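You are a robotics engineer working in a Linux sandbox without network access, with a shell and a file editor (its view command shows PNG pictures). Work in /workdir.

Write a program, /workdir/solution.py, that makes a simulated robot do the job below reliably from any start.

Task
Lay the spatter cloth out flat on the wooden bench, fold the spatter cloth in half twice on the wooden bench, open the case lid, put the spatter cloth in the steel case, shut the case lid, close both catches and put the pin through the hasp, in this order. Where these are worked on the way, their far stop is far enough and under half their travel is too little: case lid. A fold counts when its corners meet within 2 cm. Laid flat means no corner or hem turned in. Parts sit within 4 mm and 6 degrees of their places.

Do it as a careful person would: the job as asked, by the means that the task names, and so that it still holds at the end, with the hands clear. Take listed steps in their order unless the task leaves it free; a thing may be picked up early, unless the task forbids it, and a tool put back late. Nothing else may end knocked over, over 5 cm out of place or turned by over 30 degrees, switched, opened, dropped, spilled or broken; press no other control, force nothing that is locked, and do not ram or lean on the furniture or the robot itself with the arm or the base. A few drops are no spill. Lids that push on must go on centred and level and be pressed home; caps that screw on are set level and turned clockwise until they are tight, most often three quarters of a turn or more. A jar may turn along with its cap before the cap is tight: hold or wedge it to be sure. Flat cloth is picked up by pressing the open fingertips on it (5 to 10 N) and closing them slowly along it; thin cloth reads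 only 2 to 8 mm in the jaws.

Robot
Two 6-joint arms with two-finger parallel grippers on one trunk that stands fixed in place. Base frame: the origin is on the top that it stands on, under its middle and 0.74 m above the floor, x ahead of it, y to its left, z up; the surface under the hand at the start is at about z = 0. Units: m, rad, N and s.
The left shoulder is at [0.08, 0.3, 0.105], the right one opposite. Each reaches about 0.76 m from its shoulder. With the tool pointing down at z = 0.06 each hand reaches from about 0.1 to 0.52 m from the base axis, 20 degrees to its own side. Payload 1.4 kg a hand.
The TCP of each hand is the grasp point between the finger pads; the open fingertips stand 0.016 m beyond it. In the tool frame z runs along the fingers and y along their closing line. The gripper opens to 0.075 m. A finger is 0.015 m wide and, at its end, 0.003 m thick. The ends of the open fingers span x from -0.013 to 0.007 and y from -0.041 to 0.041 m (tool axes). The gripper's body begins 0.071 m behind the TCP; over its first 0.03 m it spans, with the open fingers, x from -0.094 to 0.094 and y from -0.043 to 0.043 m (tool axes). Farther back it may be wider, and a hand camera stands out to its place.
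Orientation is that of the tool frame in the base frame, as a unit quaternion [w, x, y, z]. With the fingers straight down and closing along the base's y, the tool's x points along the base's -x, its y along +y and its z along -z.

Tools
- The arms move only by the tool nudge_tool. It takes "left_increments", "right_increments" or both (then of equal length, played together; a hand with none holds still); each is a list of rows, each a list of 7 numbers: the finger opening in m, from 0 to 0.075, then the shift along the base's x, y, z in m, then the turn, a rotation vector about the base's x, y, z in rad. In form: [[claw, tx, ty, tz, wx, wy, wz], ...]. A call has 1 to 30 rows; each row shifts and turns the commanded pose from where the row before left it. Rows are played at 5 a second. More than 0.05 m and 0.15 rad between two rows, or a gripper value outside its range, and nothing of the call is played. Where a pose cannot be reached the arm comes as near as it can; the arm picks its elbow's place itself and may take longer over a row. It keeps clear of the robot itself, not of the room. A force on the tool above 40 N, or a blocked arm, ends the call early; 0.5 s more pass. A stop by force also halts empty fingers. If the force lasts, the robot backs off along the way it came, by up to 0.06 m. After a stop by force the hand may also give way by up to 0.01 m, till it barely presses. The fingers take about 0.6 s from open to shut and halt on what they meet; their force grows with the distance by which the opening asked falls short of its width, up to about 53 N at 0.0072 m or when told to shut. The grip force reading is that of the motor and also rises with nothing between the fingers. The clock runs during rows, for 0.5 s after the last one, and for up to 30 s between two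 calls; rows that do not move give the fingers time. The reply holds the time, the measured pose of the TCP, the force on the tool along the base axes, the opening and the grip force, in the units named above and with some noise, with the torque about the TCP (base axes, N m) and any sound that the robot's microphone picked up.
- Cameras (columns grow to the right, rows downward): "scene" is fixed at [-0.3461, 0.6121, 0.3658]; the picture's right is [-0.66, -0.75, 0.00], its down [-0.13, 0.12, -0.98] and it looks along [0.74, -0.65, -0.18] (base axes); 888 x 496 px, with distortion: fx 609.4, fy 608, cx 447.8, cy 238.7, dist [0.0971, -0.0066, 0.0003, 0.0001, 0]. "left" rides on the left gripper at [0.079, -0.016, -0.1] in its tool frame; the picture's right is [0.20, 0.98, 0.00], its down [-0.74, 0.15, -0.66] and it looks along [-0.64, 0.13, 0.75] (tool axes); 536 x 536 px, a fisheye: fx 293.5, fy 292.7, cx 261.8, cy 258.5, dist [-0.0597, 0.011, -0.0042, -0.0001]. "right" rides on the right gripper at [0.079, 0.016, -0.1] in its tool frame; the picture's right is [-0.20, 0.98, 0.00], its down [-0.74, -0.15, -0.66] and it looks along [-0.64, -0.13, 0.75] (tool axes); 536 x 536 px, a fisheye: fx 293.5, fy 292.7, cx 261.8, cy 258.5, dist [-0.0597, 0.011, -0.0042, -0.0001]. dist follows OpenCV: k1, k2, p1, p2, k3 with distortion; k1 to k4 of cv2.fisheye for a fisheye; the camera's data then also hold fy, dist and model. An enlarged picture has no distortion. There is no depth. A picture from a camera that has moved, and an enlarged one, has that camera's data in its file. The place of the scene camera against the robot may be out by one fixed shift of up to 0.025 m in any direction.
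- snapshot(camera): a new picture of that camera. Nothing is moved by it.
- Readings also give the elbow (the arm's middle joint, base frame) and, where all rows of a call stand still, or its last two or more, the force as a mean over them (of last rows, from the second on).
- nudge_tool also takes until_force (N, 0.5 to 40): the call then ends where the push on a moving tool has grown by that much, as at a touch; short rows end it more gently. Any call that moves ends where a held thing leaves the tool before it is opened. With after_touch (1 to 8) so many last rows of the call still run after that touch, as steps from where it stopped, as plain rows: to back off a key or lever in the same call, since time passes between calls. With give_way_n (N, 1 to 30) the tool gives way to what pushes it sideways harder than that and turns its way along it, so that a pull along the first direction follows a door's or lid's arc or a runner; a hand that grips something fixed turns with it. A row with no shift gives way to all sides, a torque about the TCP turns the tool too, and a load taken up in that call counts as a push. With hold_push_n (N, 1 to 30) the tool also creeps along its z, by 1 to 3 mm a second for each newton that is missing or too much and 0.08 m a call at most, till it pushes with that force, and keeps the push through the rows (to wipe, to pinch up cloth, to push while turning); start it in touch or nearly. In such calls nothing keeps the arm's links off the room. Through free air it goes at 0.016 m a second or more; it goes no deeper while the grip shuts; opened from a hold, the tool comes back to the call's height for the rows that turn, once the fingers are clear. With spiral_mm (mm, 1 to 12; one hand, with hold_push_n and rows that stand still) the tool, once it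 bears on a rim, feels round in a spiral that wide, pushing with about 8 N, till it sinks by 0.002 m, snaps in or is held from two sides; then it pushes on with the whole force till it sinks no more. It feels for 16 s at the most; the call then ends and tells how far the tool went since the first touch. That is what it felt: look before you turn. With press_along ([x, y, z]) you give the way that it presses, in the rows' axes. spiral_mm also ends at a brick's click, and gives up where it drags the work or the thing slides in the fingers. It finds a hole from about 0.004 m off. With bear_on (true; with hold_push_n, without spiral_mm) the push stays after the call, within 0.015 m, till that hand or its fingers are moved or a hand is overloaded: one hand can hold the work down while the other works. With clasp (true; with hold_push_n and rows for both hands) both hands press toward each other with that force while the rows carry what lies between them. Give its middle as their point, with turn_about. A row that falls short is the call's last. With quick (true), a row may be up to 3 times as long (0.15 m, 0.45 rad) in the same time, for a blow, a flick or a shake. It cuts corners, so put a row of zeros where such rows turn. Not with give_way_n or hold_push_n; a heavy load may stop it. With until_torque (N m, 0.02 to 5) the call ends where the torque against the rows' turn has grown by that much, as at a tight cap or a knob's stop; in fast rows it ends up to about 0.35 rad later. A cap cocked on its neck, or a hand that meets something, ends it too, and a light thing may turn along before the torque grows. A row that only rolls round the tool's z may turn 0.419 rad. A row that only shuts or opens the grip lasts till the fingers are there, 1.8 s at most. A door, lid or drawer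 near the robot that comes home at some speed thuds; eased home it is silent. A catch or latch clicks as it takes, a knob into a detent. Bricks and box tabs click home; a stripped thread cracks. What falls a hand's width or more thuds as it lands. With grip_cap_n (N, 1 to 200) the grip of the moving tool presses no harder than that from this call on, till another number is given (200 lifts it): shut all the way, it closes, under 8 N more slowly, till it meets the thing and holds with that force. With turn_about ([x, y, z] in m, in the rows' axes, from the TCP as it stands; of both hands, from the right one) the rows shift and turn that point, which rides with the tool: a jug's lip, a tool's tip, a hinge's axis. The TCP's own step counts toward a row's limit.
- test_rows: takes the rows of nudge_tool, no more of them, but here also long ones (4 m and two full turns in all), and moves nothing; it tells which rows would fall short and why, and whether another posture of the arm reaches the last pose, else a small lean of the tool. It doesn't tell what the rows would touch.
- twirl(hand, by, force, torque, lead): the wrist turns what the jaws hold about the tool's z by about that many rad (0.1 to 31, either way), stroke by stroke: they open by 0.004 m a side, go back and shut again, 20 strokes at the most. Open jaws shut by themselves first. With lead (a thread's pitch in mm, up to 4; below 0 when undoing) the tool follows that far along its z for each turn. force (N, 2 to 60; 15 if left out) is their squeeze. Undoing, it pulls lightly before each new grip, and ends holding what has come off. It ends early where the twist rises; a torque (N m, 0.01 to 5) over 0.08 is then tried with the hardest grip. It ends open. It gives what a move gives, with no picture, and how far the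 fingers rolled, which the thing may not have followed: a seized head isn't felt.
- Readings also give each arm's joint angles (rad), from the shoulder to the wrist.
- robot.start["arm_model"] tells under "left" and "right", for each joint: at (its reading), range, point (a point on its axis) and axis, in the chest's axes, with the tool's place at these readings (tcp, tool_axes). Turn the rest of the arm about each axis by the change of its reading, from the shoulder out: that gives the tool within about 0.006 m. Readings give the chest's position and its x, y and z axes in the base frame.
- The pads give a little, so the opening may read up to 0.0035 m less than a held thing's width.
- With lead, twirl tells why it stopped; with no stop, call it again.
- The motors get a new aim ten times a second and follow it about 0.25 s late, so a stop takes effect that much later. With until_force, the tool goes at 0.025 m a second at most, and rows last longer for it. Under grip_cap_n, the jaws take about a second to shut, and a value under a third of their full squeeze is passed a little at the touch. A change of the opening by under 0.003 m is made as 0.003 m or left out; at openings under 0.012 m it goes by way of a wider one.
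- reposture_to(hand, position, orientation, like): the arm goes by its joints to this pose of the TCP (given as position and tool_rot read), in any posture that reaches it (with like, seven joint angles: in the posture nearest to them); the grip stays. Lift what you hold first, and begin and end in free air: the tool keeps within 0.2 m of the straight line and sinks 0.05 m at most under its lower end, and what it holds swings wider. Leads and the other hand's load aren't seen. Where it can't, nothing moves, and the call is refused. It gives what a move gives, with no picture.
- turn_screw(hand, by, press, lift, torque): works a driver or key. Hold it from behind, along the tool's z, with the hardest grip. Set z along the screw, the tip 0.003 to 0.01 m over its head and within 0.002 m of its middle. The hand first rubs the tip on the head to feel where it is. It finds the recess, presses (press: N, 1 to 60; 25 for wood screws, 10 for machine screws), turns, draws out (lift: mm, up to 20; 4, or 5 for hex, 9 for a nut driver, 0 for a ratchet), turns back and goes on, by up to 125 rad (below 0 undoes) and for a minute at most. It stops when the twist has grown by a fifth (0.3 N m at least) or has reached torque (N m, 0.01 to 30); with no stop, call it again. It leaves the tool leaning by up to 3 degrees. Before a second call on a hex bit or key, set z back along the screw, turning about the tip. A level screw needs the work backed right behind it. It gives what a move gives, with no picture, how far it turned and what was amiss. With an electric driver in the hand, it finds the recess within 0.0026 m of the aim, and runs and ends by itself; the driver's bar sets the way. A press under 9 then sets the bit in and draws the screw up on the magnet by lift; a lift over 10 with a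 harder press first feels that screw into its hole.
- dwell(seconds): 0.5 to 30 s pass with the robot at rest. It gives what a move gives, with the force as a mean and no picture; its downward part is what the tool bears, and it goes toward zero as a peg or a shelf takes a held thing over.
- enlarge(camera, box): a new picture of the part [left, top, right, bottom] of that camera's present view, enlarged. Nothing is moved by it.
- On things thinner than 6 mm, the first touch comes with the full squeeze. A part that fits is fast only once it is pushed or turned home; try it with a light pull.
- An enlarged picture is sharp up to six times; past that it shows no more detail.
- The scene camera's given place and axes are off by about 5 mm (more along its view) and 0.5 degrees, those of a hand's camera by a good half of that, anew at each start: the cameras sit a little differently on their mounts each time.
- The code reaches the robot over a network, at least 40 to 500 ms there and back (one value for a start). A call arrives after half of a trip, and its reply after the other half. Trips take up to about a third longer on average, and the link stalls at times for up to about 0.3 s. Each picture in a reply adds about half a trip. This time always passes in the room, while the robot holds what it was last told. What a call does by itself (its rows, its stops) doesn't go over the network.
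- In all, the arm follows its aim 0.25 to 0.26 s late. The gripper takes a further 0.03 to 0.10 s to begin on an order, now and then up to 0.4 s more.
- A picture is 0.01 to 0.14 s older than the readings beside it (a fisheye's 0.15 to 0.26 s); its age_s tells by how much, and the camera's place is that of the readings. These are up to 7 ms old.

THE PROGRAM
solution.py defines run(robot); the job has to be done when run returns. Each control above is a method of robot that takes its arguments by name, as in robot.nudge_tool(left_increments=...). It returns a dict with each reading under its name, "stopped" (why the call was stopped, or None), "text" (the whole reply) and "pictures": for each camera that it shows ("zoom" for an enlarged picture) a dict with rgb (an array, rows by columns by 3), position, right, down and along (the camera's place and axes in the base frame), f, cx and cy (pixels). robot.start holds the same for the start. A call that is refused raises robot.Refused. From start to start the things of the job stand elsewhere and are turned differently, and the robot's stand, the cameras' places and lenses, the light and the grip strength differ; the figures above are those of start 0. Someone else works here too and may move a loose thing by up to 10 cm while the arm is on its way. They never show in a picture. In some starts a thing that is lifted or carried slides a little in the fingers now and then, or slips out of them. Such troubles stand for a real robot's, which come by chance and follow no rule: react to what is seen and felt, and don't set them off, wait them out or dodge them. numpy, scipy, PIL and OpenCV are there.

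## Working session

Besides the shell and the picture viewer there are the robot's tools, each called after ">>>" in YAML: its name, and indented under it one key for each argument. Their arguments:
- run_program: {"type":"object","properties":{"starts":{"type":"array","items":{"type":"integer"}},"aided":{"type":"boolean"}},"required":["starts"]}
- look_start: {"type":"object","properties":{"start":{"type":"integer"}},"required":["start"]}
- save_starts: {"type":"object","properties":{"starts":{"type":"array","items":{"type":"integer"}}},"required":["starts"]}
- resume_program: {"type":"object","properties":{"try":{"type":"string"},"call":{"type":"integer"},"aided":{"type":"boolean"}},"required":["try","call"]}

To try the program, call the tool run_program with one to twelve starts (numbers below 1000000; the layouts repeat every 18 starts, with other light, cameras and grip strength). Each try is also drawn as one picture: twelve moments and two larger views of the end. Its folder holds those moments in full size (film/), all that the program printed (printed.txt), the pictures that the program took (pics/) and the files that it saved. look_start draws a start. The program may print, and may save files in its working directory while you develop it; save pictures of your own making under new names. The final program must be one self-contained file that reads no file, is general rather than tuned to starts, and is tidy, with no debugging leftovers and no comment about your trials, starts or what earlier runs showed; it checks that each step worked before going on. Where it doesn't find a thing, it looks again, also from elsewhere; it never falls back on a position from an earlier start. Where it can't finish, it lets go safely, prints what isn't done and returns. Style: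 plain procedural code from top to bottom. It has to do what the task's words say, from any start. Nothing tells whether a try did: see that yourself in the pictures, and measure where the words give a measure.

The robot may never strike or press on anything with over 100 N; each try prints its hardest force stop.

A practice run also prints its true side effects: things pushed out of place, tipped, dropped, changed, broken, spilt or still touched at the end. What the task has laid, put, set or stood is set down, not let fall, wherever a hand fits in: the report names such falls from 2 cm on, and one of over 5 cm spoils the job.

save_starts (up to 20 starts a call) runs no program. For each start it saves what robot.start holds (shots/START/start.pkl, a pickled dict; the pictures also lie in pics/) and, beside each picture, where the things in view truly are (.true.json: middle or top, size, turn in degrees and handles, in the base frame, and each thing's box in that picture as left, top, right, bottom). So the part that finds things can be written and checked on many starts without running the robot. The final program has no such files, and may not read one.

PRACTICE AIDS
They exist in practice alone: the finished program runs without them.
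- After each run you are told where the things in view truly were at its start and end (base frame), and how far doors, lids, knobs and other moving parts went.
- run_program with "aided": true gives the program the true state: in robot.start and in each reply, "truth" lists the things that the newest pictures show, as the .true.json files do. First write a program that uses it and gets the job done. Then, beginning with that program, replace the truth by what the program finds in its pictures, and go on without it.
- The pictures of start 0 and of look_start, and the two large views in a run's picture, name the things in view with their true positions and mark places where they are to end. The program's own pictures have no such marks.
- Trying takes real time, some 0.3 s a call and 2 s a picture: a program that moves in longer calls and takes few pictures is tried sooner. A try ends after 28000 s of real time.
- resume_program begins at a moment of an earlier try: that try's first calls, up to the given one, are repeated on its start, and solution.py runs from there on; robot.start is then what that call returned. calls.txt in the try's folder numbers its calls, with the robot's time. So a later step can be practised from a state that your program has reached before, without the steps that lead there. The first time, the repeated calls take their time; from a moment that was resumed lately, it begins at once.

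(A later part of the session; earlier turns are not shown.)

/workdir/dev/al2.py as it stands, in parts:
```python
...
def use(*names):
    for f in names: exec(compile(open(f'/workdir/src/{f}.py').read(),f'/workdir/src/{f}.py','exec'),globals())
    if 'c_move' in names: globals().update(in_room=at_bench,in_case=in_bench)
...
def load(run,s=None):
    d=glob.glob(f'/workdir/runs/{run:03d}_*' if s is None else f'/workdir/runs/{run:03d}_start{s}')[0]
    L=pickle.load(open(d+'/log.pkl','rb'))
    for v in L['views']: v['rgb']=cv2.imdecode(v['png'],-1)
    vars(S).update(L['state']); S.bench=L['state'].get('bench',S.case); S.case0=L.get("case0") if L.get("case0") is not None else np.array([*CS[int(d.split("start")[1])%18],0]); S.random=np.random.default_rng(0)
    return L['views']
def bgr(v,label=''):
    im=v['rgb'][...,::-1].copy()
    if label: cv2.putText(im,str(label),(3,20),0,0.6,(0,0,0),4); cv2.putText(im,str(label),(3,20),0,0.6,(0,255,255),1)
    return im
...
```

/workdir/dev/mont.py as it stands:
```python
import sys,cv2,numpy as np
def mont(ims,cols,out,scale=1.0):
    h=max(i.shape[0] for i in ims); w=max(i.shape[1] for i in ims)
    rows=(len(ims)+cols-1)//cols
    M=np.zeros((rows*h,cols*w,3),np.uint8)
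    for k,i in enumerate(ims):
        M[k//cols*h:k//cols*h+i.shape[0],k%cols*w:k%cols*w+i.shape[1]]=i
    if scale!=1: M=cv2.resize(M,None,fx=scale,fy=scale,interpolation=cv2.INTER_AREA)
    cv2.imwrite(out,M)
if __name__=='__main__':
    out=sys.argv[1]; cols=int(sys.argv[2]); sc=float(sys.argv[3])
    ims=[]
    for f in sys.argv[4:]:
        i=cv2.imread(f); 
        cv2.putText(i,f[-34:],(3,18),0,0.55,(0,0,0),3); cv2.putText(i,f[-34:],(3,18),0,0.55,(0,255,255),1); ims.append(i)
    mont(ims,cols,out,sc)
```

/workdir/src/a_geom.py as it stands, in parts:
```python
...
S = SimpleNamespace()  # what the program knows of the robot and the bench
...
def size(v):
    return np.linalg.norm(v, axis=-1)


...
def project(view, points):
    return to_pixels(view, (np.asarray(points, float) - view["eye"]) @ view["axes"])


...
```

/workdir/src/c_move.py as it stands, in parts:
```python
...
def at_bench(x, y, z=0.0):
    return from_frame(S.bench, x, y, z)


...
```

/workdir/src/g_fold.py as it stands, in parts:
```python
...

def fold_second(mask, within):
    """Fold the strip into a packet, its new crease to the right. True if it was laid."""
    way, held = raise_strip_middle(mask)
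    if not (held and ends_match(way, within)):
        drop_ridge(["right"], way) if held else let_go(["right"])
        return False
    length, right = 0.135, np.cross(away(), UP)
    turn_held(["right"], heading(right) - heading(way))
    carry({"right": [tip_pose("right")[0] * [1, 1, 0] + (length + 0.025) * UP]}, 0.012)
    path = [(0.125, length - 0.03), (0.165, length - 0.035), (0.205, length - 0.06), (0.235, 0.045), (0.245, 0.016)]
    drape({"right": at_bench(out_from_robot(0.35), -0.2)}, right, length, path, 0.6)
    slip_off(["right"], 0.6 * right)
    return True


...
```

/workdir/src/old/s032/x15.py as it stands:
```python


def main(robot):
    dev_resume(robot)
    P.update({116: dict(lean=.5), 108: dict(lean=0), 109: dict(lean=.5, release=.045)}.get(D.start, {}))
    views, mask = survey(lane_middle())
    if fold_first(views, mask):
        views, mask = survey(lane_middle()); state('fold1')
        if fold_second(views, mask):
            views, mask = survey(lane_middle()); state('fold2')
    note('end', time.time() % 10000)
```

```bash
cd /workdir; cat > /tmp/k1.py <<'E'
import re,sys,numpy as np
run=sys.argv[1]
for s in sys.argv[2:]:
    on=False; print('==',s)
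    for l in open(f'/workdir/runs/{run}_start{s}/log.txt'):
        if 'KIND' in l: print(l.split('KIND')[1].strip())
        if '] closed' in l: print('  cl',l.split()[-1],end='')
        if 'MISS2' in l: on=True; print()
        if 'STATE unfold' in l: on=False
        if on and 'pinched' in l: print('  pinched',l.split()[-1])
        m=re.search(r'STATE (\w+) \S+ (\S+) (\[\[.*\]\])',l)
        if m and on and m[1]!='packet':
            c=np.array(eval(m[3]))*1000; print(f'  {m[1]:7s} top {m[2]} mean',c.mean(0).round().astype(int)[:2],' '.join('(%d,%d,z%d)'%(*(p[:2]-c.mean(0)[:2]).round(),p[2]) for p in c))
E
python3 /tmp/k1.py 043 109 116 6 108 4 7 121; cat dev/v26.py | head -20
```

```text
== 109
{'grip': 0.55, 'bite': 0.045, 'scoop': 1}
  cl 0.0036  cl 0.0033  cl 0.0053  cl 0.0033
  hang    top 0.178 mean [ 104 -210] (1,6,z25) (-1,18,z26) (3,-14,z27) (-4,-10,z28)
  draped  top 0.03 mean [ 101 -320] (1,5,z1) (-2,7,z9) (5,-8,z1) (-4,-4,z2)
  hang    top 0.175 mean [  84 -206] (0,4,z21) (-1,15,z23) (7,-14,z27) (-5,-5,z23)
  draped  top 0.033 mean [  78 -306] (-1,6,z1) (-3,5,z9) (10,-12,z1) (-7,0,z1)
  hang    top 0.173 mean [  53 -204] (-1,2,z19) (-1,14,z21) (8,-12,z25) (-6,-4,z20)
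  draped  top 0.026 mean [  48 -282] (-1,6,z1) (-3,6,z8) (11,-12,z1) (-8,0,z1)
  fold2   top 0.027 mean [  48 -282] (-1,7,z1) (-3,6,z8) (11,-12,z1) (-8,-1,z2)
  pinched 0.0046
  hang    top 0.168 mean [80 93] (6,5,z28) (0,13,z46) (4,-15,z21) (-8,-4,z23)
  draped  top 0.05 mean [72 48] (11,-2,z5) (-11,0,z15) (4,-2,z5) (-4,2,z6)
  stowed  top 0.041 mean [72 48] (11,-2,z5) (-11,0,z14) (4,-2,z5) (-4,2,z6)
== 116
{'grip': 0.9, 'bite': 0.025, 'scoop': 0}
  cl 0.0036  cl 0.0038  cl 0.0042
  hang    top 0.176 mean [  70 -172] (13,-2,z39) (2,8,z40) (-11,-6,z28) (-3,0,z30)
  draped  top 0.032 mean [  89 -337] (0,9,z2) (-15,18,z4) (19,-31,z1) (-5,4,z1)
  hang    top 0.177 mean [  55 -166] (4,-2,z37) (-9,12,z39) (8,-10,z38) (-3,0,z34)
  draped  top 0.037 mean [  60 -326] (8,8,z1) (-18,22,z6) (10,-36,z1) (0,4,z1)
  hang    top 0.175 mean [  24 -206] (-3,0,z26) (-8,22,z34) (17,-22,z39) (-6,-2,z25)
  draped  top 0.037 mean [  27 -297] (-1,8,z1) (-18,12,z6) (18,-22,z2) (1,2,z1)
  fold2   top 0.036 mean [  28 -295] (0,8,z1) (-18,12,z6) (18,-22,z2) (0,2,z1)
== 6
{'grip': 0.72, 'bite': 0.045, 'scoop': 1}
  cl 0.0055  cl 0.0038  cl 0.0041  cl 0.0046
  hang    top 0.179 mean [ -22 -194] (3,14,z24) (-2,16,z28) (2,-22,z28) (-2,-8,z23)
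  draped  top 0.035 mean [ -10 -327] (0,7,z2) (-4,5,z5) (8,-13,z1) (-4,2,z1)
  hang    top 0.179 mean [ -39 -208] (5,12,z24) (-2,20,z28) (3,-25,z33) (-7,-8,z23)
  draped  top 0.036 mean [ -32 -310] (-1,7,z3) (-3,4,z5) (11,-14,z1) (-7,4,z2)
  hang    top 0.181 mean [ -70 -213] (6,12,z25) (0,22,z29) (3,-26,z37) (-8,-7,z25)
  draped  top 0.03 mean [ -60 -288] (-1,8,z2) (-4,2,z5) (12,-14,z1) (-7,4,z1)
  fold2   top 0.024 mean [ -60 -286] (-1,8,z2) (-3,2,z5) (12,-14,z1) (-7,4,z1)
  pinched 0.0035
  hang    top 0.165 mean [59 92] (7,16,z19) (-19,18,z51) (14,-30,z20) (-2,-3,z13)
  draped  top 0.045 mean [63 48] (10,9,z7) (-31,-8,z10) (17,-10,z5) (5,9,z5)
  stowed  top 0.045 mean [64 48] (10,9,z7) (-30,-7,z10) (16,-10,z5) (4,8,z5)
== 108
{'grip': 0.72, 'bite': 0.038, 'scoop': 1}
  cl 0.0075  cl 0.0032  cl 0.0035  cl 0.0035
  hang    top 0.192 mean [  24 -174] (1,14,z33) (-2,13,z56) (8,-20,z52) (-6,-8,z27)
  draped  top 0.044 mean [  18 -331] (-4,19,z4) (-8,0,z7) (26,-39,z1) (-15,19,z1)
  hang    top 0.189 mean [   4 -171] (3,15,z32) (-5,13,z53) (9,-24,z51) (-6,-4,z23)
  draped  top 0.045 mean [  -4 -314] (4,13,z7) (-5,-4,z21) (10,-23,z1) (-9,14,z1)
  hang    top 0.189 mean [ -28 -171] (2,15,z30) (-6,11,z50) (10,-22,z51) (-6,-3,z23)
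  draped  top 0.04 mean [ -38 -292] (1,12,z3) (-7,-4,z17) (14,-18,z16) (-9,12,z1)
  fold2   top 0.034 mean [ -36 -296] (0,12,z1) (-6,-4,z16) (14,-22,z15) (-8,12,z1)
== 4
{'grip': 0.9, 'bite': 0.045, 'scoop': 1}
  cl 0.004  cl 0.0034  cl 0.0046
  hang    top 0.172 mean [ -37 -173] (-1,12,z25) (-14,3,z25) (11,-9,z29) (4,-6,z26)
  draped  top 0.036 mean [ -20 -328] (-2,6,z6) (-8,8,z7) (12,-14,z1) (-2,0,z3)
  hang    top 0.171 mean [ -56 -196] (6,10,z23) (-13,18,z25) (10,-22,z28) (-4,-6,z21)
  draped  top 0.033 mean [ -43 -316] (-3,7,z5) (-9,6,z7) (16,-14,z1) (-3,2,z1)
  hang    top 0.175 mean [ -84 -194] (6,13,z27) (-14,20,z30) (10,-25,z32) (-2,-7,z26)
  draped  top 0.03 mean [ -65 -296] (-4,9,z4) (-8,3,z7) (17,-15,z1) (-5,4,z1)
  fold2   top 0.029 mean [ -64 -294] (-5,8,z4) (-7,4,z7) (17,-16,z1) (-6,4,z1)
  pinched 0.0099
  hang    top 0.166 mean [17 15] (-85,-37,z5) (46,65,z45) (13,56,z9) (27,-84,z5)
  draped  top 0.051 mean [16  2] (-84,-26,z5) (28,42,z36) (28,54,z5) (28,-71,z5)
  stowed  top 0.045 mean [20  2] (-89,-27,z5) (30,42,z33) (37,57,z5) (23,-71,z5)
== 7
{'grip': 0.55, 'bite': 0.03, 'scoop': 1}
  cl 0.0039  cl 0.0031  cl 0.0027  cl 0.0043  cl 0.002  cl 0.0035  cl 0.0031  cl 0.0027  cl 0.0035  cl 0.0031
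  hang    top 0.191 mean [ -36 -199] (-8,9,z25) (-22,3,z44) (20,-5,z44) (8,-7,z22)
  draped  top 0.055 mean [ -48 -330] (-8,15,z5) (-24,-6,z7) (23,-19,z1) (9,10,z1)
  hang    top 0.19 mean [ -61 -196] (-9,6,z20) (-23,-2,z42) (21,-1,z41) (10,-2,z18)
  draped  top 0.054 mean [ -72 -317] (-10,14,z4) (-26,-8,z7) (24,-17,z1) (12,11,z1)
  hang    top 0.194 mean [ -92 -197] (-9,4,z23) (-24,-1,z45) (21,-2,z44) (13,-1,z21)
  draped  top 0.05 mean [ -99 -293] (-11,14,z4) (-26,-10,z6) (25,-16,z1) (11,11,z1)
  fold2   top 0.047 mean [ -99 -293] (-11,14,z4) (-26,-10,z6) (25,-16,z1) (11,11,z1)
== 121
{'grip': 0.9, 'bite': 0.038, 'scoop': 1}
  cl 0.0032  cl 0.004  cl 0.0043
  hang    top 0.169 mean [  16 -190] (12,19,z35) (-10,-30,z25) (2,-3,z28) (-4,14,z20)
  draped  top 0.03 mean [  25 -339] (6,13,z6) (-13,-26,z1) (4,5,z1) (4,9,z4)
  hang    top 0.172 mean [  -8 -184] (16,23,z41) (-16,-28,z26) (2,-5,z28) (-2,10,z25)
  draped  top 0.032 mean [ -12 -324] (28,7,z1) (-20,-8,z1) (-9,-19,z1) (1,20,z1)
  hang    top 0.175 mean [ -33 -190] (20,17,z44) (-14,-29,z30) (1,-3,z35) (-7,15,z26)
  draped  top 0.032 mean [ -34 -303] (22,9,z4) (-18,-2,z1) (-4,-22,z1) (0,16,z9)
  fold2   top 0.032 mean [ -32 -305] (22,12,z1) (-15,-6,z1) (-5,-23,z1) (-1,17,z2)
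exec(open('/workdir/dev/al2.py').read()); use('b_calib','c_move','d_hold','e_see')
# tagged states: v26.py RUN TAGS(comma) COLS NMAX starts
run=int(sys.argv[1]); tags=sys.argv[2].split(','); cols=int(sys.argv[3]); nmax=int(sys.argv[4]); ims=[]; W=int(1900/cols)
ss=sys.argv[5:] or [d.split('start')[1] for d in sorted(glob.glob(f'/workdir/runs/{run:03d}_*'))]
for s in map(int,ss):
    V=load(run,s); n={t:0 for t in tags}
    for i,v in enumerate(V):
        if v.get('tag') in tags and n[v['tag']]<nmax:
            n[v['tag']]+=1
            both=[u for u in V[max(i-2,0):i+1] if u.get('hand')=='right' and u['where'][-1]=='look_over' and u['where'][-2]==v['where'][-2]]
            C=at_bench(*(np.array(v['truth']['spatter cloth']['own_corners'])-S.case0).T); m=at_bench(*(np.array(v['truth']['spatter cloth']['centre'])*[1,1,0]-S.case0))
            u=max(both,key=lambda u:sample(u,unhidden(u),square(m,.25,9)[None]).sum()-30*size(u['eye'][:2]-m[:2]))
            h=float(os.environ.get('H',.18)); z=float(os.environ.get('Z',.004)); l=in_bench(m); g=np.linspace(h,-h,W); P=at_bench(l[0]+g[:,None],l[1]+g,z)
            im=sample(u,u['rgb'],P)[...,::-1].astype(np.uint8).copy()
            for k,c in enumerate(C):
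                c2=in_bench(u['eye']+(c-u['eye'])*(z-u['eye'][2])/(c[2]-u['eye'][2])); p=(int((h-(c2[1]-l[1]))/2/h*W),int((h-(c2[0]-l[0]))/2/h*W))
                cv2.circle(im,p,2,(255,0,0),-1); cv2.putText(im,f'{k}:{c[2]*1000:.0f}',p,0,0.45,(255,0,0),1)
            lab=f"s{s} v{i} {v['tag']} top{v['truth']['spatter cloth']['top_z']}"
            cv2.putText(im,lab,(5,20),0,0.6,(0,0,0),4); cv2.putText(im,lab,(5,20),0,0.6,(255,255,255),1); ims.append(im)
mont(ims,cols,'/workdir/dev/a.png',1.0)
```

```bash
cd /workdir; python3 dev/v26.py 43 fold1,fold2 6 2 109 116 6 108 4 7 121 115 120
```

```text
(no output)
```

View /workdir/dev/a.png

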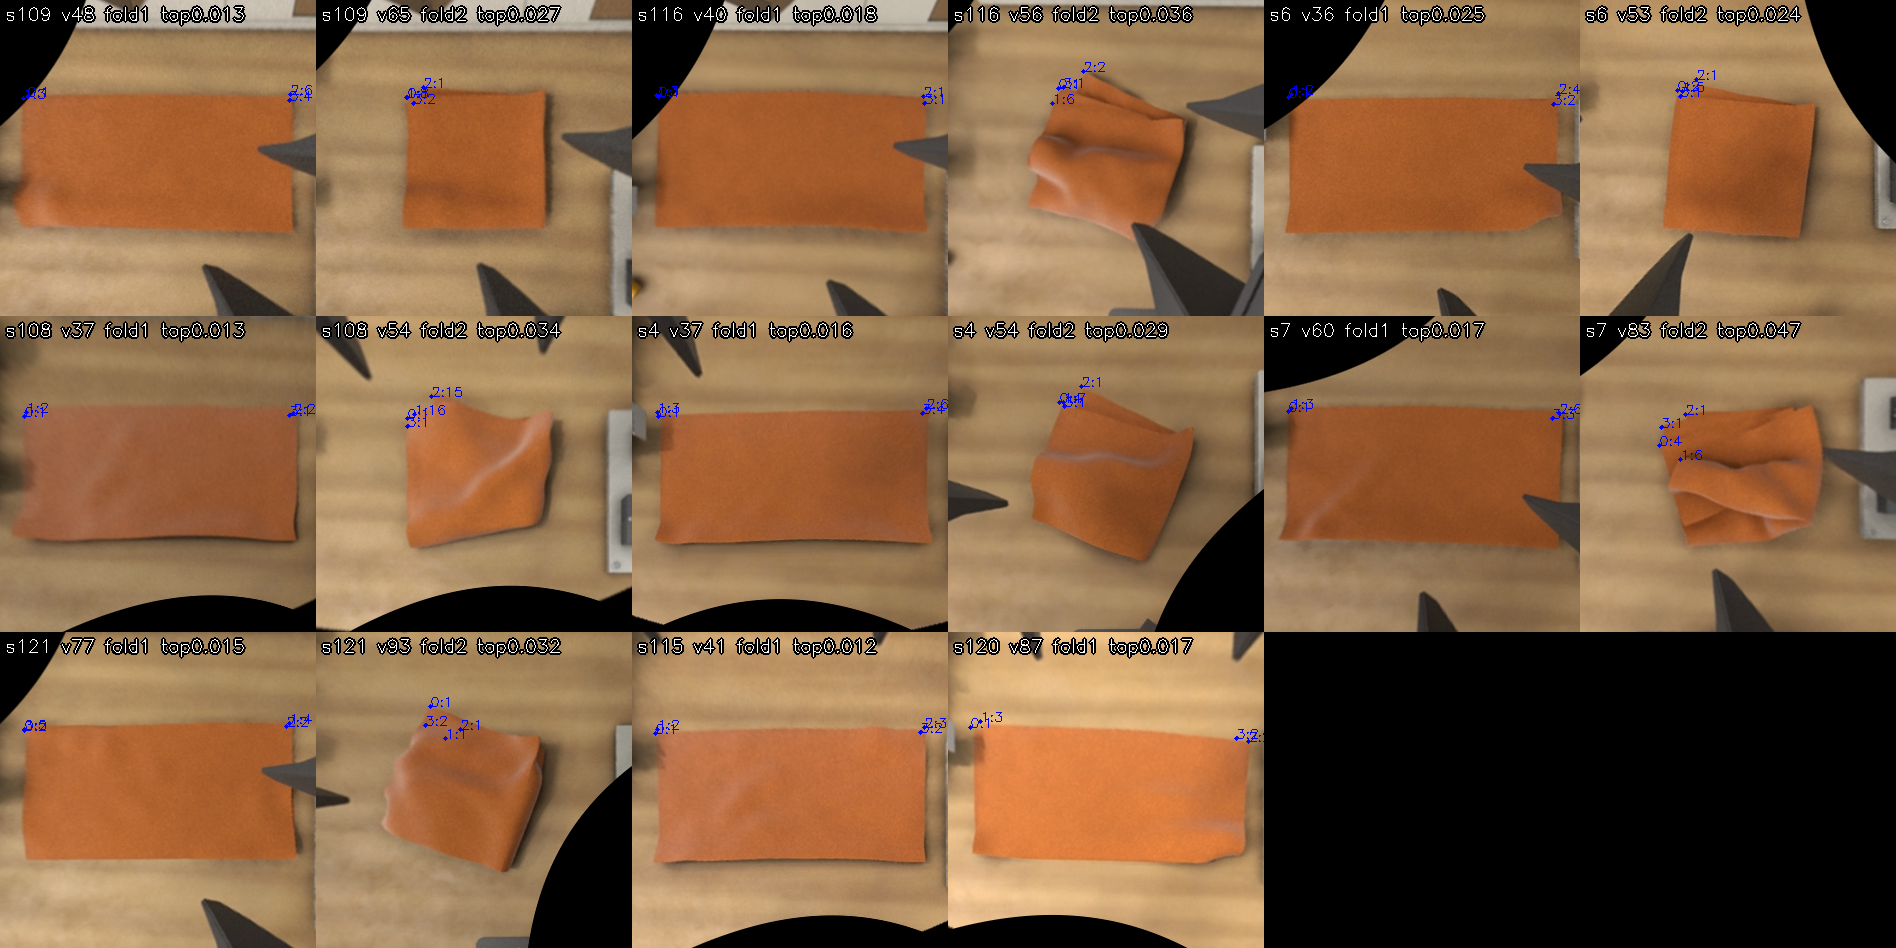

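```bash
cd /workdir; cat > /tmp/p1.py <<'E'
exec(open('/workdir/dev/al2.py').read()); use('b_calib','c_move','d_hold','e_see')
ims=[]
for s in (109,6,4):
    V=load(43,s); k=[i for i,v in enumerate(V) if v.get('tag') in('hang','draped') and 'fold_second' in v['where']]
    for i in (k[0],k[1],k[5]): ims.append(cv2.resize(bgr(V[i])[130:400,90:440],None,fx=1.4,fy=1.4)); cv2.putText(ims[-1],f"{s} {V[i]['tag']}",(3,20),0,.6,(0,255,255),1)
    j=[i for i,v in enumerate(V) if v.get('tag')=='fold2'][0]; v=V[j]; m=at_bench(*(np.array(v['truth']['spatter cloth']['centre'])-S.case0))
    v=max(V[j-2:j+1],key=lambda u:size(u['eye'][:2]-m[:2]) if u['where'][-1]=='look_over' else 0); u=project(v,m[None])[0].astype(int); u=np.clip(u,[105,81],[430,454])
    ims.append(cv2.resize(bgr(v)[u[1]-81:u[1]+81,u[0]-105:u[0]+105],ims[-1].shape[1::-1],interpolation=cv2.INTER_CUBIC))
cv2.imwrite('dev/a.png',np.vstack([np.hstack(ims[k:k+4]) for k in range(0,12,4)]))
E
python3 /tmp/p1.py; grep -h "\] lean" runs/043_start{109,6,4}/log.txt | cut -c1-120
```

```text
[227 t=432 w=1133] lean [0.5352,-0.1233,-0.8357] [0.4415,0.0526,-0.8957]
[295 t=572 w=1493] lean [0.0181,0.5367,-0.8436]
[304 t=591 w=1573] lean [0.0288,0.5158,-0.8562]
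[314 t=611 w=1658] lean [-0.0537,0.7758,-0.6287]
[377 t=744 w=1959] lean [0.013,0.1431,-0.9896]
[150 t=248 w=709] lean [0.5292,-0.1744,-0.8304] [0.5295,-0.0644,-0.8458]
[219 t=377 w=1088] lean [0.0336,0.5125,-0.858]
[227 t=394 w=1158] lean [0.0425,0.519,-0.8537]
[233 t=409 w=1216] lean [0.011,0.6778,-0.7351]
[301 t=536 w=1505] lean [0.0253,0.1386,-0.99]
[144 t=252 w=680] lean [0.5245,-0.2672,-0.8084] [0.5287,-0.0786,-0.8451]
[205 t=365 w=990] lean [0.0226,0.5092,-0.8604]
[215 t=383 w=1061] lean [0.0436,0.5095,-0.8593]
[223 t=399 w=1123] lean [0.0086,0.6711,-0.7413]
[288 t=528 w=1390] lean [0.0736,0.138,-0.9877]
```

View /workdir/dev/a.png

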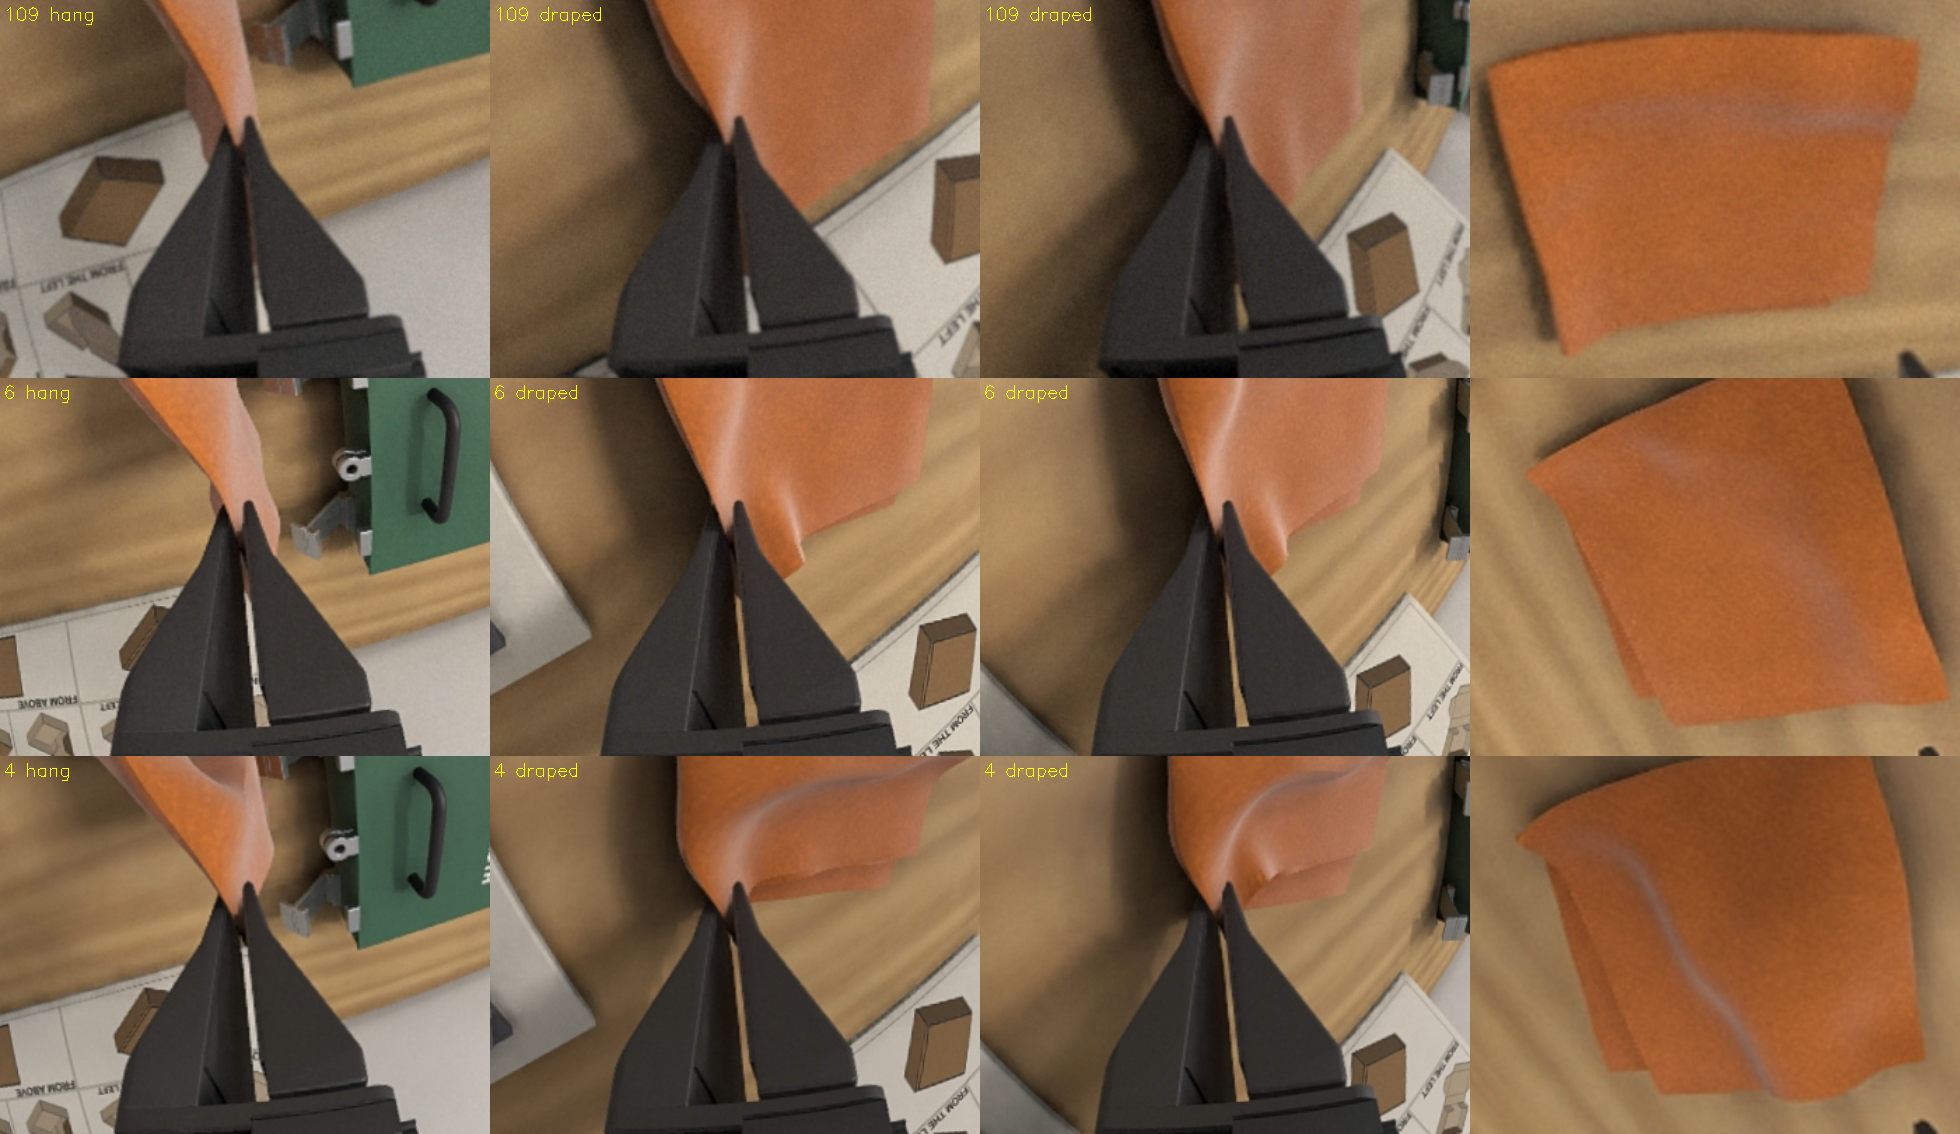

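```bash
cd /workdir; for r in 024 025 026 027 029 030; do for d in runs/${r}_*; do echo -n "$d: "; grep -E "STATE" $d/log.txt | grep -vE "STATE (flat|near|turned)" | awk '{printf "%s%s ", $5,$NF}' | sed 's/\.0//g' | cut -c1-330; echo; done; done; ls src/old src/old/* | head -40 | tr '\n' ' '
```

```text
runs/024_start2: fold2[9,97,100,157,158,103] mock[24,159,79,117,140,84] 

runs/025_start2: 
runs/026_start2: fold2[7,17,10,15,9,10] mock[9,19,6,27,21,13] 

runs/027_start108: 
runs/027_start109: 
runs/027_start110: 
runs/027_start111: 
runs/027_start112: 
runs/027_start115: 
runs/027_start116: 
runs/027_start117: 
runs/027_start118: 
runs/027_start120: 
runs/027_start121: 
runs/027_start125: 
runs/029_start116: fold1[302,305,49,73,311,308] fold2[94,75,83,72,129,96] 

runs/030_start109: fold1[290,300,64,54,308,293] fold2[79,222,125,32,108,198] 

src/old/d_hold.py src/old/e_see.py src/old/e_see_x10.py src/old/f_flat.py src/old/f_flat_33.py src/old/f_flat_x10.py src/old/g_fold_33.py src/old/h_case_28.py src/old/x1.py src/old/x2.py src/old/x3.py src/old/x4.py src/old/x5.py src/old/x6.py src/old/x7.py  src/old: d_hold.py e_see.py e_see_x10.py f_flat.py f_flat_33.py f_flat_x10.py g_fold_33.py h_case_28.py r042 s026 s028 s032 x1.py x2.py x3.py x4.py x5.py x6.py x7.py  src/old/r042: a_geom.py b_calib.py grep: runs/027_start108/log.txt: No such file or directory
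grep: runs/027_start109/log.txt: No such file or directory
grep: runs/027_start110/log.txt: No such file or directory
grep: runs/027_start111/log.txt: No such file or directory
grep: runs/027_start112/log.txt: No such file or directory
grep: runs/027_start115/log.txt: No such file or directory
grep: runs/027_start116/log.txt: No such file or directory
grep: runs/027_start117/log.txt: No such file or directory
grep: runs/027_start118/log.txt: No such file or directory
grep: runs/027_start120/log.txt: No such file or directory
grep: runs/027_start121/log.txt: No such file or directory
grep: runs/027_start125/log.txt: No such file or directory
```

```bash
cd /workdir; grep -hE "STATE (fold|mock|trial|flip)|pinched" runs/022_*/log.txt runs/026_*/log.txt | cut -c1-200 | head -14; ls src/old/s026 src/old/s028; f=$(ls src/old/s028/g_*); sed -n '/^def fold_second/,/^def is_f/p' $f | head -40; for d in runs/028_*; do grep -HE "STATE fold" $d/log.txt | sed -E 's/runs.028_//; s/.log.txt:\[[0-9]+ t=([0-9]+)[^]]*\] STATE/ \1/; s/\[\[.*\]\]//' | awk '{printf "%s %s %s %s; ", $1,$3,$5,$NF}' | sed 's/\.0,/,/g'; done
```

```text
[11 t=373 w=716] pinched right 0.0021
[30 t=404 w=805] STATE fold2 0.27 0.033 [[-0.051,-0.204,0.004],[-0.054,-0.202,0.001],[-0.046,-0.201,0.006],[-0.05,-0.185,0.003]] pairs mm [5.0,17.0,19.0,9.0,6.0,18.0]
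[11 t=373 w=40] pinched right 0.0023
[27 t=396 w=114] STATE fold2 0.27 0.03 [[-0.052,-0.206,0.007],[-0.053,-0.202,0.001],[-0.049,-0.214,0.009],[-0.051,-0.197,0.01]] pairs mm [7.0,17.0,10.0,15.0,9.0,10.0]
[37 t=412 w=163] pinched right 0.0032
[51 t=433 w=233] STATE mock 0.24 0.045 [[-0.064,-0.288,0.001],[-0.056,-0.291,0.001],[-0.076,-0.281,0.017],[-0.065,-0.282,0.001]] pairs mm [9.0,19.0,6.0,27.0,21.0,13.0]
src/old/s026:
a_geom.py
b_calib.py
c_move.py
d_hold.py
dev.py
e_see.py
f_flat.py
g_fold.py
h_case.py
x10.py
x11.py
x12.py
x13.py
x14.py
x15.py
x8.py
x9.py

src/old/s028:
a_geom.py
b_calib.py
c_move.py
d_hold.py
dev.py
e_see.py
f_flat.py
g_fold.py
h_case.py
z_main.py
def fold_second(views, mask, tilt):
    """Take the right end of the strip over onto its left end. False if it was not taken whole."""
    box = bundle(mask)[0]
    right_end = end_in(views, {"left": box[1], "right": box[2]}, 0.03)[0]
    left_end = end_in(views, {"left": box[3], "right": box[0]}, 0.03)[0]
    way = into_cloth(right_end)
    hem = right_end["left"] * [1, 1, 0] + 0.072 * np.cross(way, UP)
    x, y, _ = in_bench(hem)
    if x < TRAY_X + 0.015 and y < TRAY_Y + GAP + 0.005:
        start = (box[0] + box[3]) * [0.5, 0.5, 0] - 0.07 * way
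        turn_cloth(start, start + (TRAY_Y + GAP + 0.015 - y) * way, 0)
        return False
    if not take_edge(hem, way, BITE, tilt):
        return False
    draw({"right": hem}, way, [(0.07, 0.058)], 0.006, step=0.012)
    view = look("right")
    band = hem + np.arange(-0.07, 0.05, 0.002)[:, None, None] * np.cross(way, UP) + np.arange(0, 0.012, 0.002)[:, None] * way
    left_behind = sample(view, (orangeness(view) > 0.5) * unhidden(view), band).mean()
    note("left behind", left_behind, sample(view, unhidden(view), band).mean())  # dev
    if left_behind > 0.6 or not holds("right"):
        draw({"right": hem}, way, [(0.025, RELEASE)], 0.004, step=0.012)
        let_go(["right"], OPEN)
        return False
    draw({"right": hem}, way, [(0.11, 0.09), (0.155, 0.105), (0.2, 0.085)], 0.006, step=0.012)
    views = [look("right"), look_over("left", square((box[0] + box[3]) / 2, 0.14), distance=0.3)]
    left_end, misfit = end_in(views, left_end)
    back = into_cloth(left_end)
    note("left end", misfit, wrap(heading(-back) - heading(way)), in_bench(left_end["right"]), truth_of(left_end["right"]))  # dev
    park("left")
    turn_held(["right"], heading(-back) - heading(way))
    aim = left_end["right"] * [1, 1, 0] + 0.072 * np.cross(UP, back)
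    draw({"right": aim}, back, [(0.055, 0.056), (TUCK, RELEASE)], step=0.012)
    look("right")  # dev
    fingers(["right"], [0.012, OPEN / 2, OPEN, OPEN])
    shift(["right"], 0.02 * UP - 0.05 * tip_pose("right")[1][:, 2], 0.015)
    return True


def fold_twice():
    """Lay the cloth flat and fold it twice, anew from where it is not as it should be."""
start108 fold1 0.026 [9,18,292,307,309,290.0]; start108 fold2 0.053 [3,43,42,75,77,42.0]; start109 fold1 0.032 [74,16,277,253,292,238.0]; start109 fold2 0.055 [80,44,31,63,72,72.0]; start111 fold1 0.024 [7,13,302,294,297,300.0]; start111 fold2 0.035 [13,43,31,42,54,26.0]; start112 fold1 0.026 [32,24,286,301,310,277.0]; start112 fold2 0.019 [27,28,284,300,312,273.0]; start112 fold2 0.019 [17,29,285,303,313,274.0]; start112 fold2 0.019 [17,28,287,303,314,276.0]; start115 fold1 0.034 [14,22,289,303,310,282.0]; start115 fold2 0.048 [16,42,62,92,103,51.0]; start116 fold1 0.02 [4,3,300,300,300,300.0]; start116 fold2 0.051 [22,29,43,30,30,52.0]; start117 fold1 0.037 [53,21,289,271,310,251.0]; start117 fold1 0.044 [66,57,277,238,274,230.0]; start118 fold1 0.023 [26,20,283,304,295,293.0]; start118 fold2 0.019 [21,41,275,302,295,283.0]; start118 fold2 0.019 [14,42,282,305,300,287.0]; start118 fold2 0.018 [15,41,282,304,300,287.0]; start118 fold2 0.021 [13,47,277,300,291,286.0]; start120 fold1 0.028 [10,16,296,291,301,286.0]; start120 fold2 0.023 [62,8,299,266,304,260.0]; start120 fold2 0.023 [62,13,302,270,306,263.0]; start120 fold2 0.023 [61,12,303,272,309,264.0]; start120 fold2 0.026 [81,6,300,256,303,253.0]; start121 fold1 0.03 [294,211,45,41,253,251.0]; start121 fold1 0.037 [279,175,51,78,210,239.0]; 
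```

```bash
cd /workdir; cat src/old/s026/x15.py | head -40; cat > /tmp/p1.py <<'E'
exec(open('/workdir/dev/al2.py').read()); use('b_calib','c_move','d_hold','e_see')
ims=[]
for r,s in ((26,2),(28,116),(28,111)):
    V=load(r,s); j=[i for i,v in enumerate(V) if v.get('tag')=='fold2'][0]
    k=[i for i in range(max(j-11,0),j+1) if V[i].get('hand') and ('survey' not in V[i]['where'] or i==j)][-6:]
    k=[k[0]]*(6-len(k))+k
    for i in k: ims.append(cv2.resize(bgr(V[i],f"{r}/{s} {i} {V[i]['where'][-1]}")[:420],(320,251)))
cv2.imwrite('dev/a.png',np.vstack([np.hstack(ims[k:k+6]) for k in range(0,18,6)]))
E
python3 /tmp/p1.py; grep -h "pinched" runs/028_start{116,111,108,115}/log.txt | awk '{printf "%s %s %s; ",$2,$5,$6}'
```

```text
def zoom():
    eye,axes=true_camera('right',joints('right'),S.errors['right']); lens=S.robot.start['pictures']['right']
    u,v=to_pixels(lens,(tip_pose('right')[0]-eye)@axes); look('right',[u-75,v-85,u+75,v+65])
def trial(edge,way,tilt,k,bite=.038,gap=.012,push=7):
    point=edge+way*(bite-gap)/2
    R,cost=stance('right',point,heading(way),bite+gap,tilt); note('cost',cost)
    hover('right',point,R,bite+gap); bear_down({'right':point},push)
    def tl(): p,R=tip_pose('right'); note('pinched tilt',R[2,1]*np.sign(R[:,1]@way),'z',p[2],'w',width('right'),'M',S.reply['right_moment'])
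    tl(); zoom()
    steps=np.arange(0,bite+gap-.003,.004)[::-1]
    for part in (steps[:4],steps[4:7],steps[7:10],[*steps[10:],0]):
        play({'right':[[o,*(.002*k*way),0,0,0] for o in part]},hold_push_n=push,press_along=[0,0,-1]); tl(); zoom()
    if width('right')>.008 or S.reply['right_grip_force']<20: fingers(['right'],[0,0])
    p=tip_pose('right')[0]; shift(['right'],.07*UP,.015); look('right')
    go('right',edge+way*.04+.025*UP,step=.015); shift(['right'],-.015*way); fingers(['right'],[.012,.04,.075,.075]); shift(['right'],.06*UP); look('right')
def main(robot):
    dev_resume(robot,2)
    for t in TRIALS:
        trial(in_room(*t[0]),level(S.case[2]+t[1]),*t[2:])
TRIALS=[((.01,-.494),np.pi/2,.09,0),((-.066,-.24),0,.09,1.),((-.066,-.36),0,.03,0)]
t=200 left 0.0023; t=200 right 0.0023; t=340 left 0.0023; t=340 right 0.0023; t=419 right 0.0027; t=292 left 0.002; t=292 right 0.0024; t=543 left 0.0026; t=543 right 0.0026; t=615 left 0; t=615 right 0.0026; t=667 left 0.0024; t=667 right 0.002; t=796 left 0.0024; t=796 right 0.0022; t=874 right 0.0026; t=971 right 0.002; t=287 left 0.0023; t=287 right 0.0023; t=467 left 0.0026; t=467 right 0.002; t=596 right 0.0023; t=714 right 0.0009; t=785 right 0.002; t=294 left 0.0025; t=294 right 0.0025; t=380 left 0.0023; t=380 right 0.0025; t=493 right 0.003; t=597 right 0.003; 
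```

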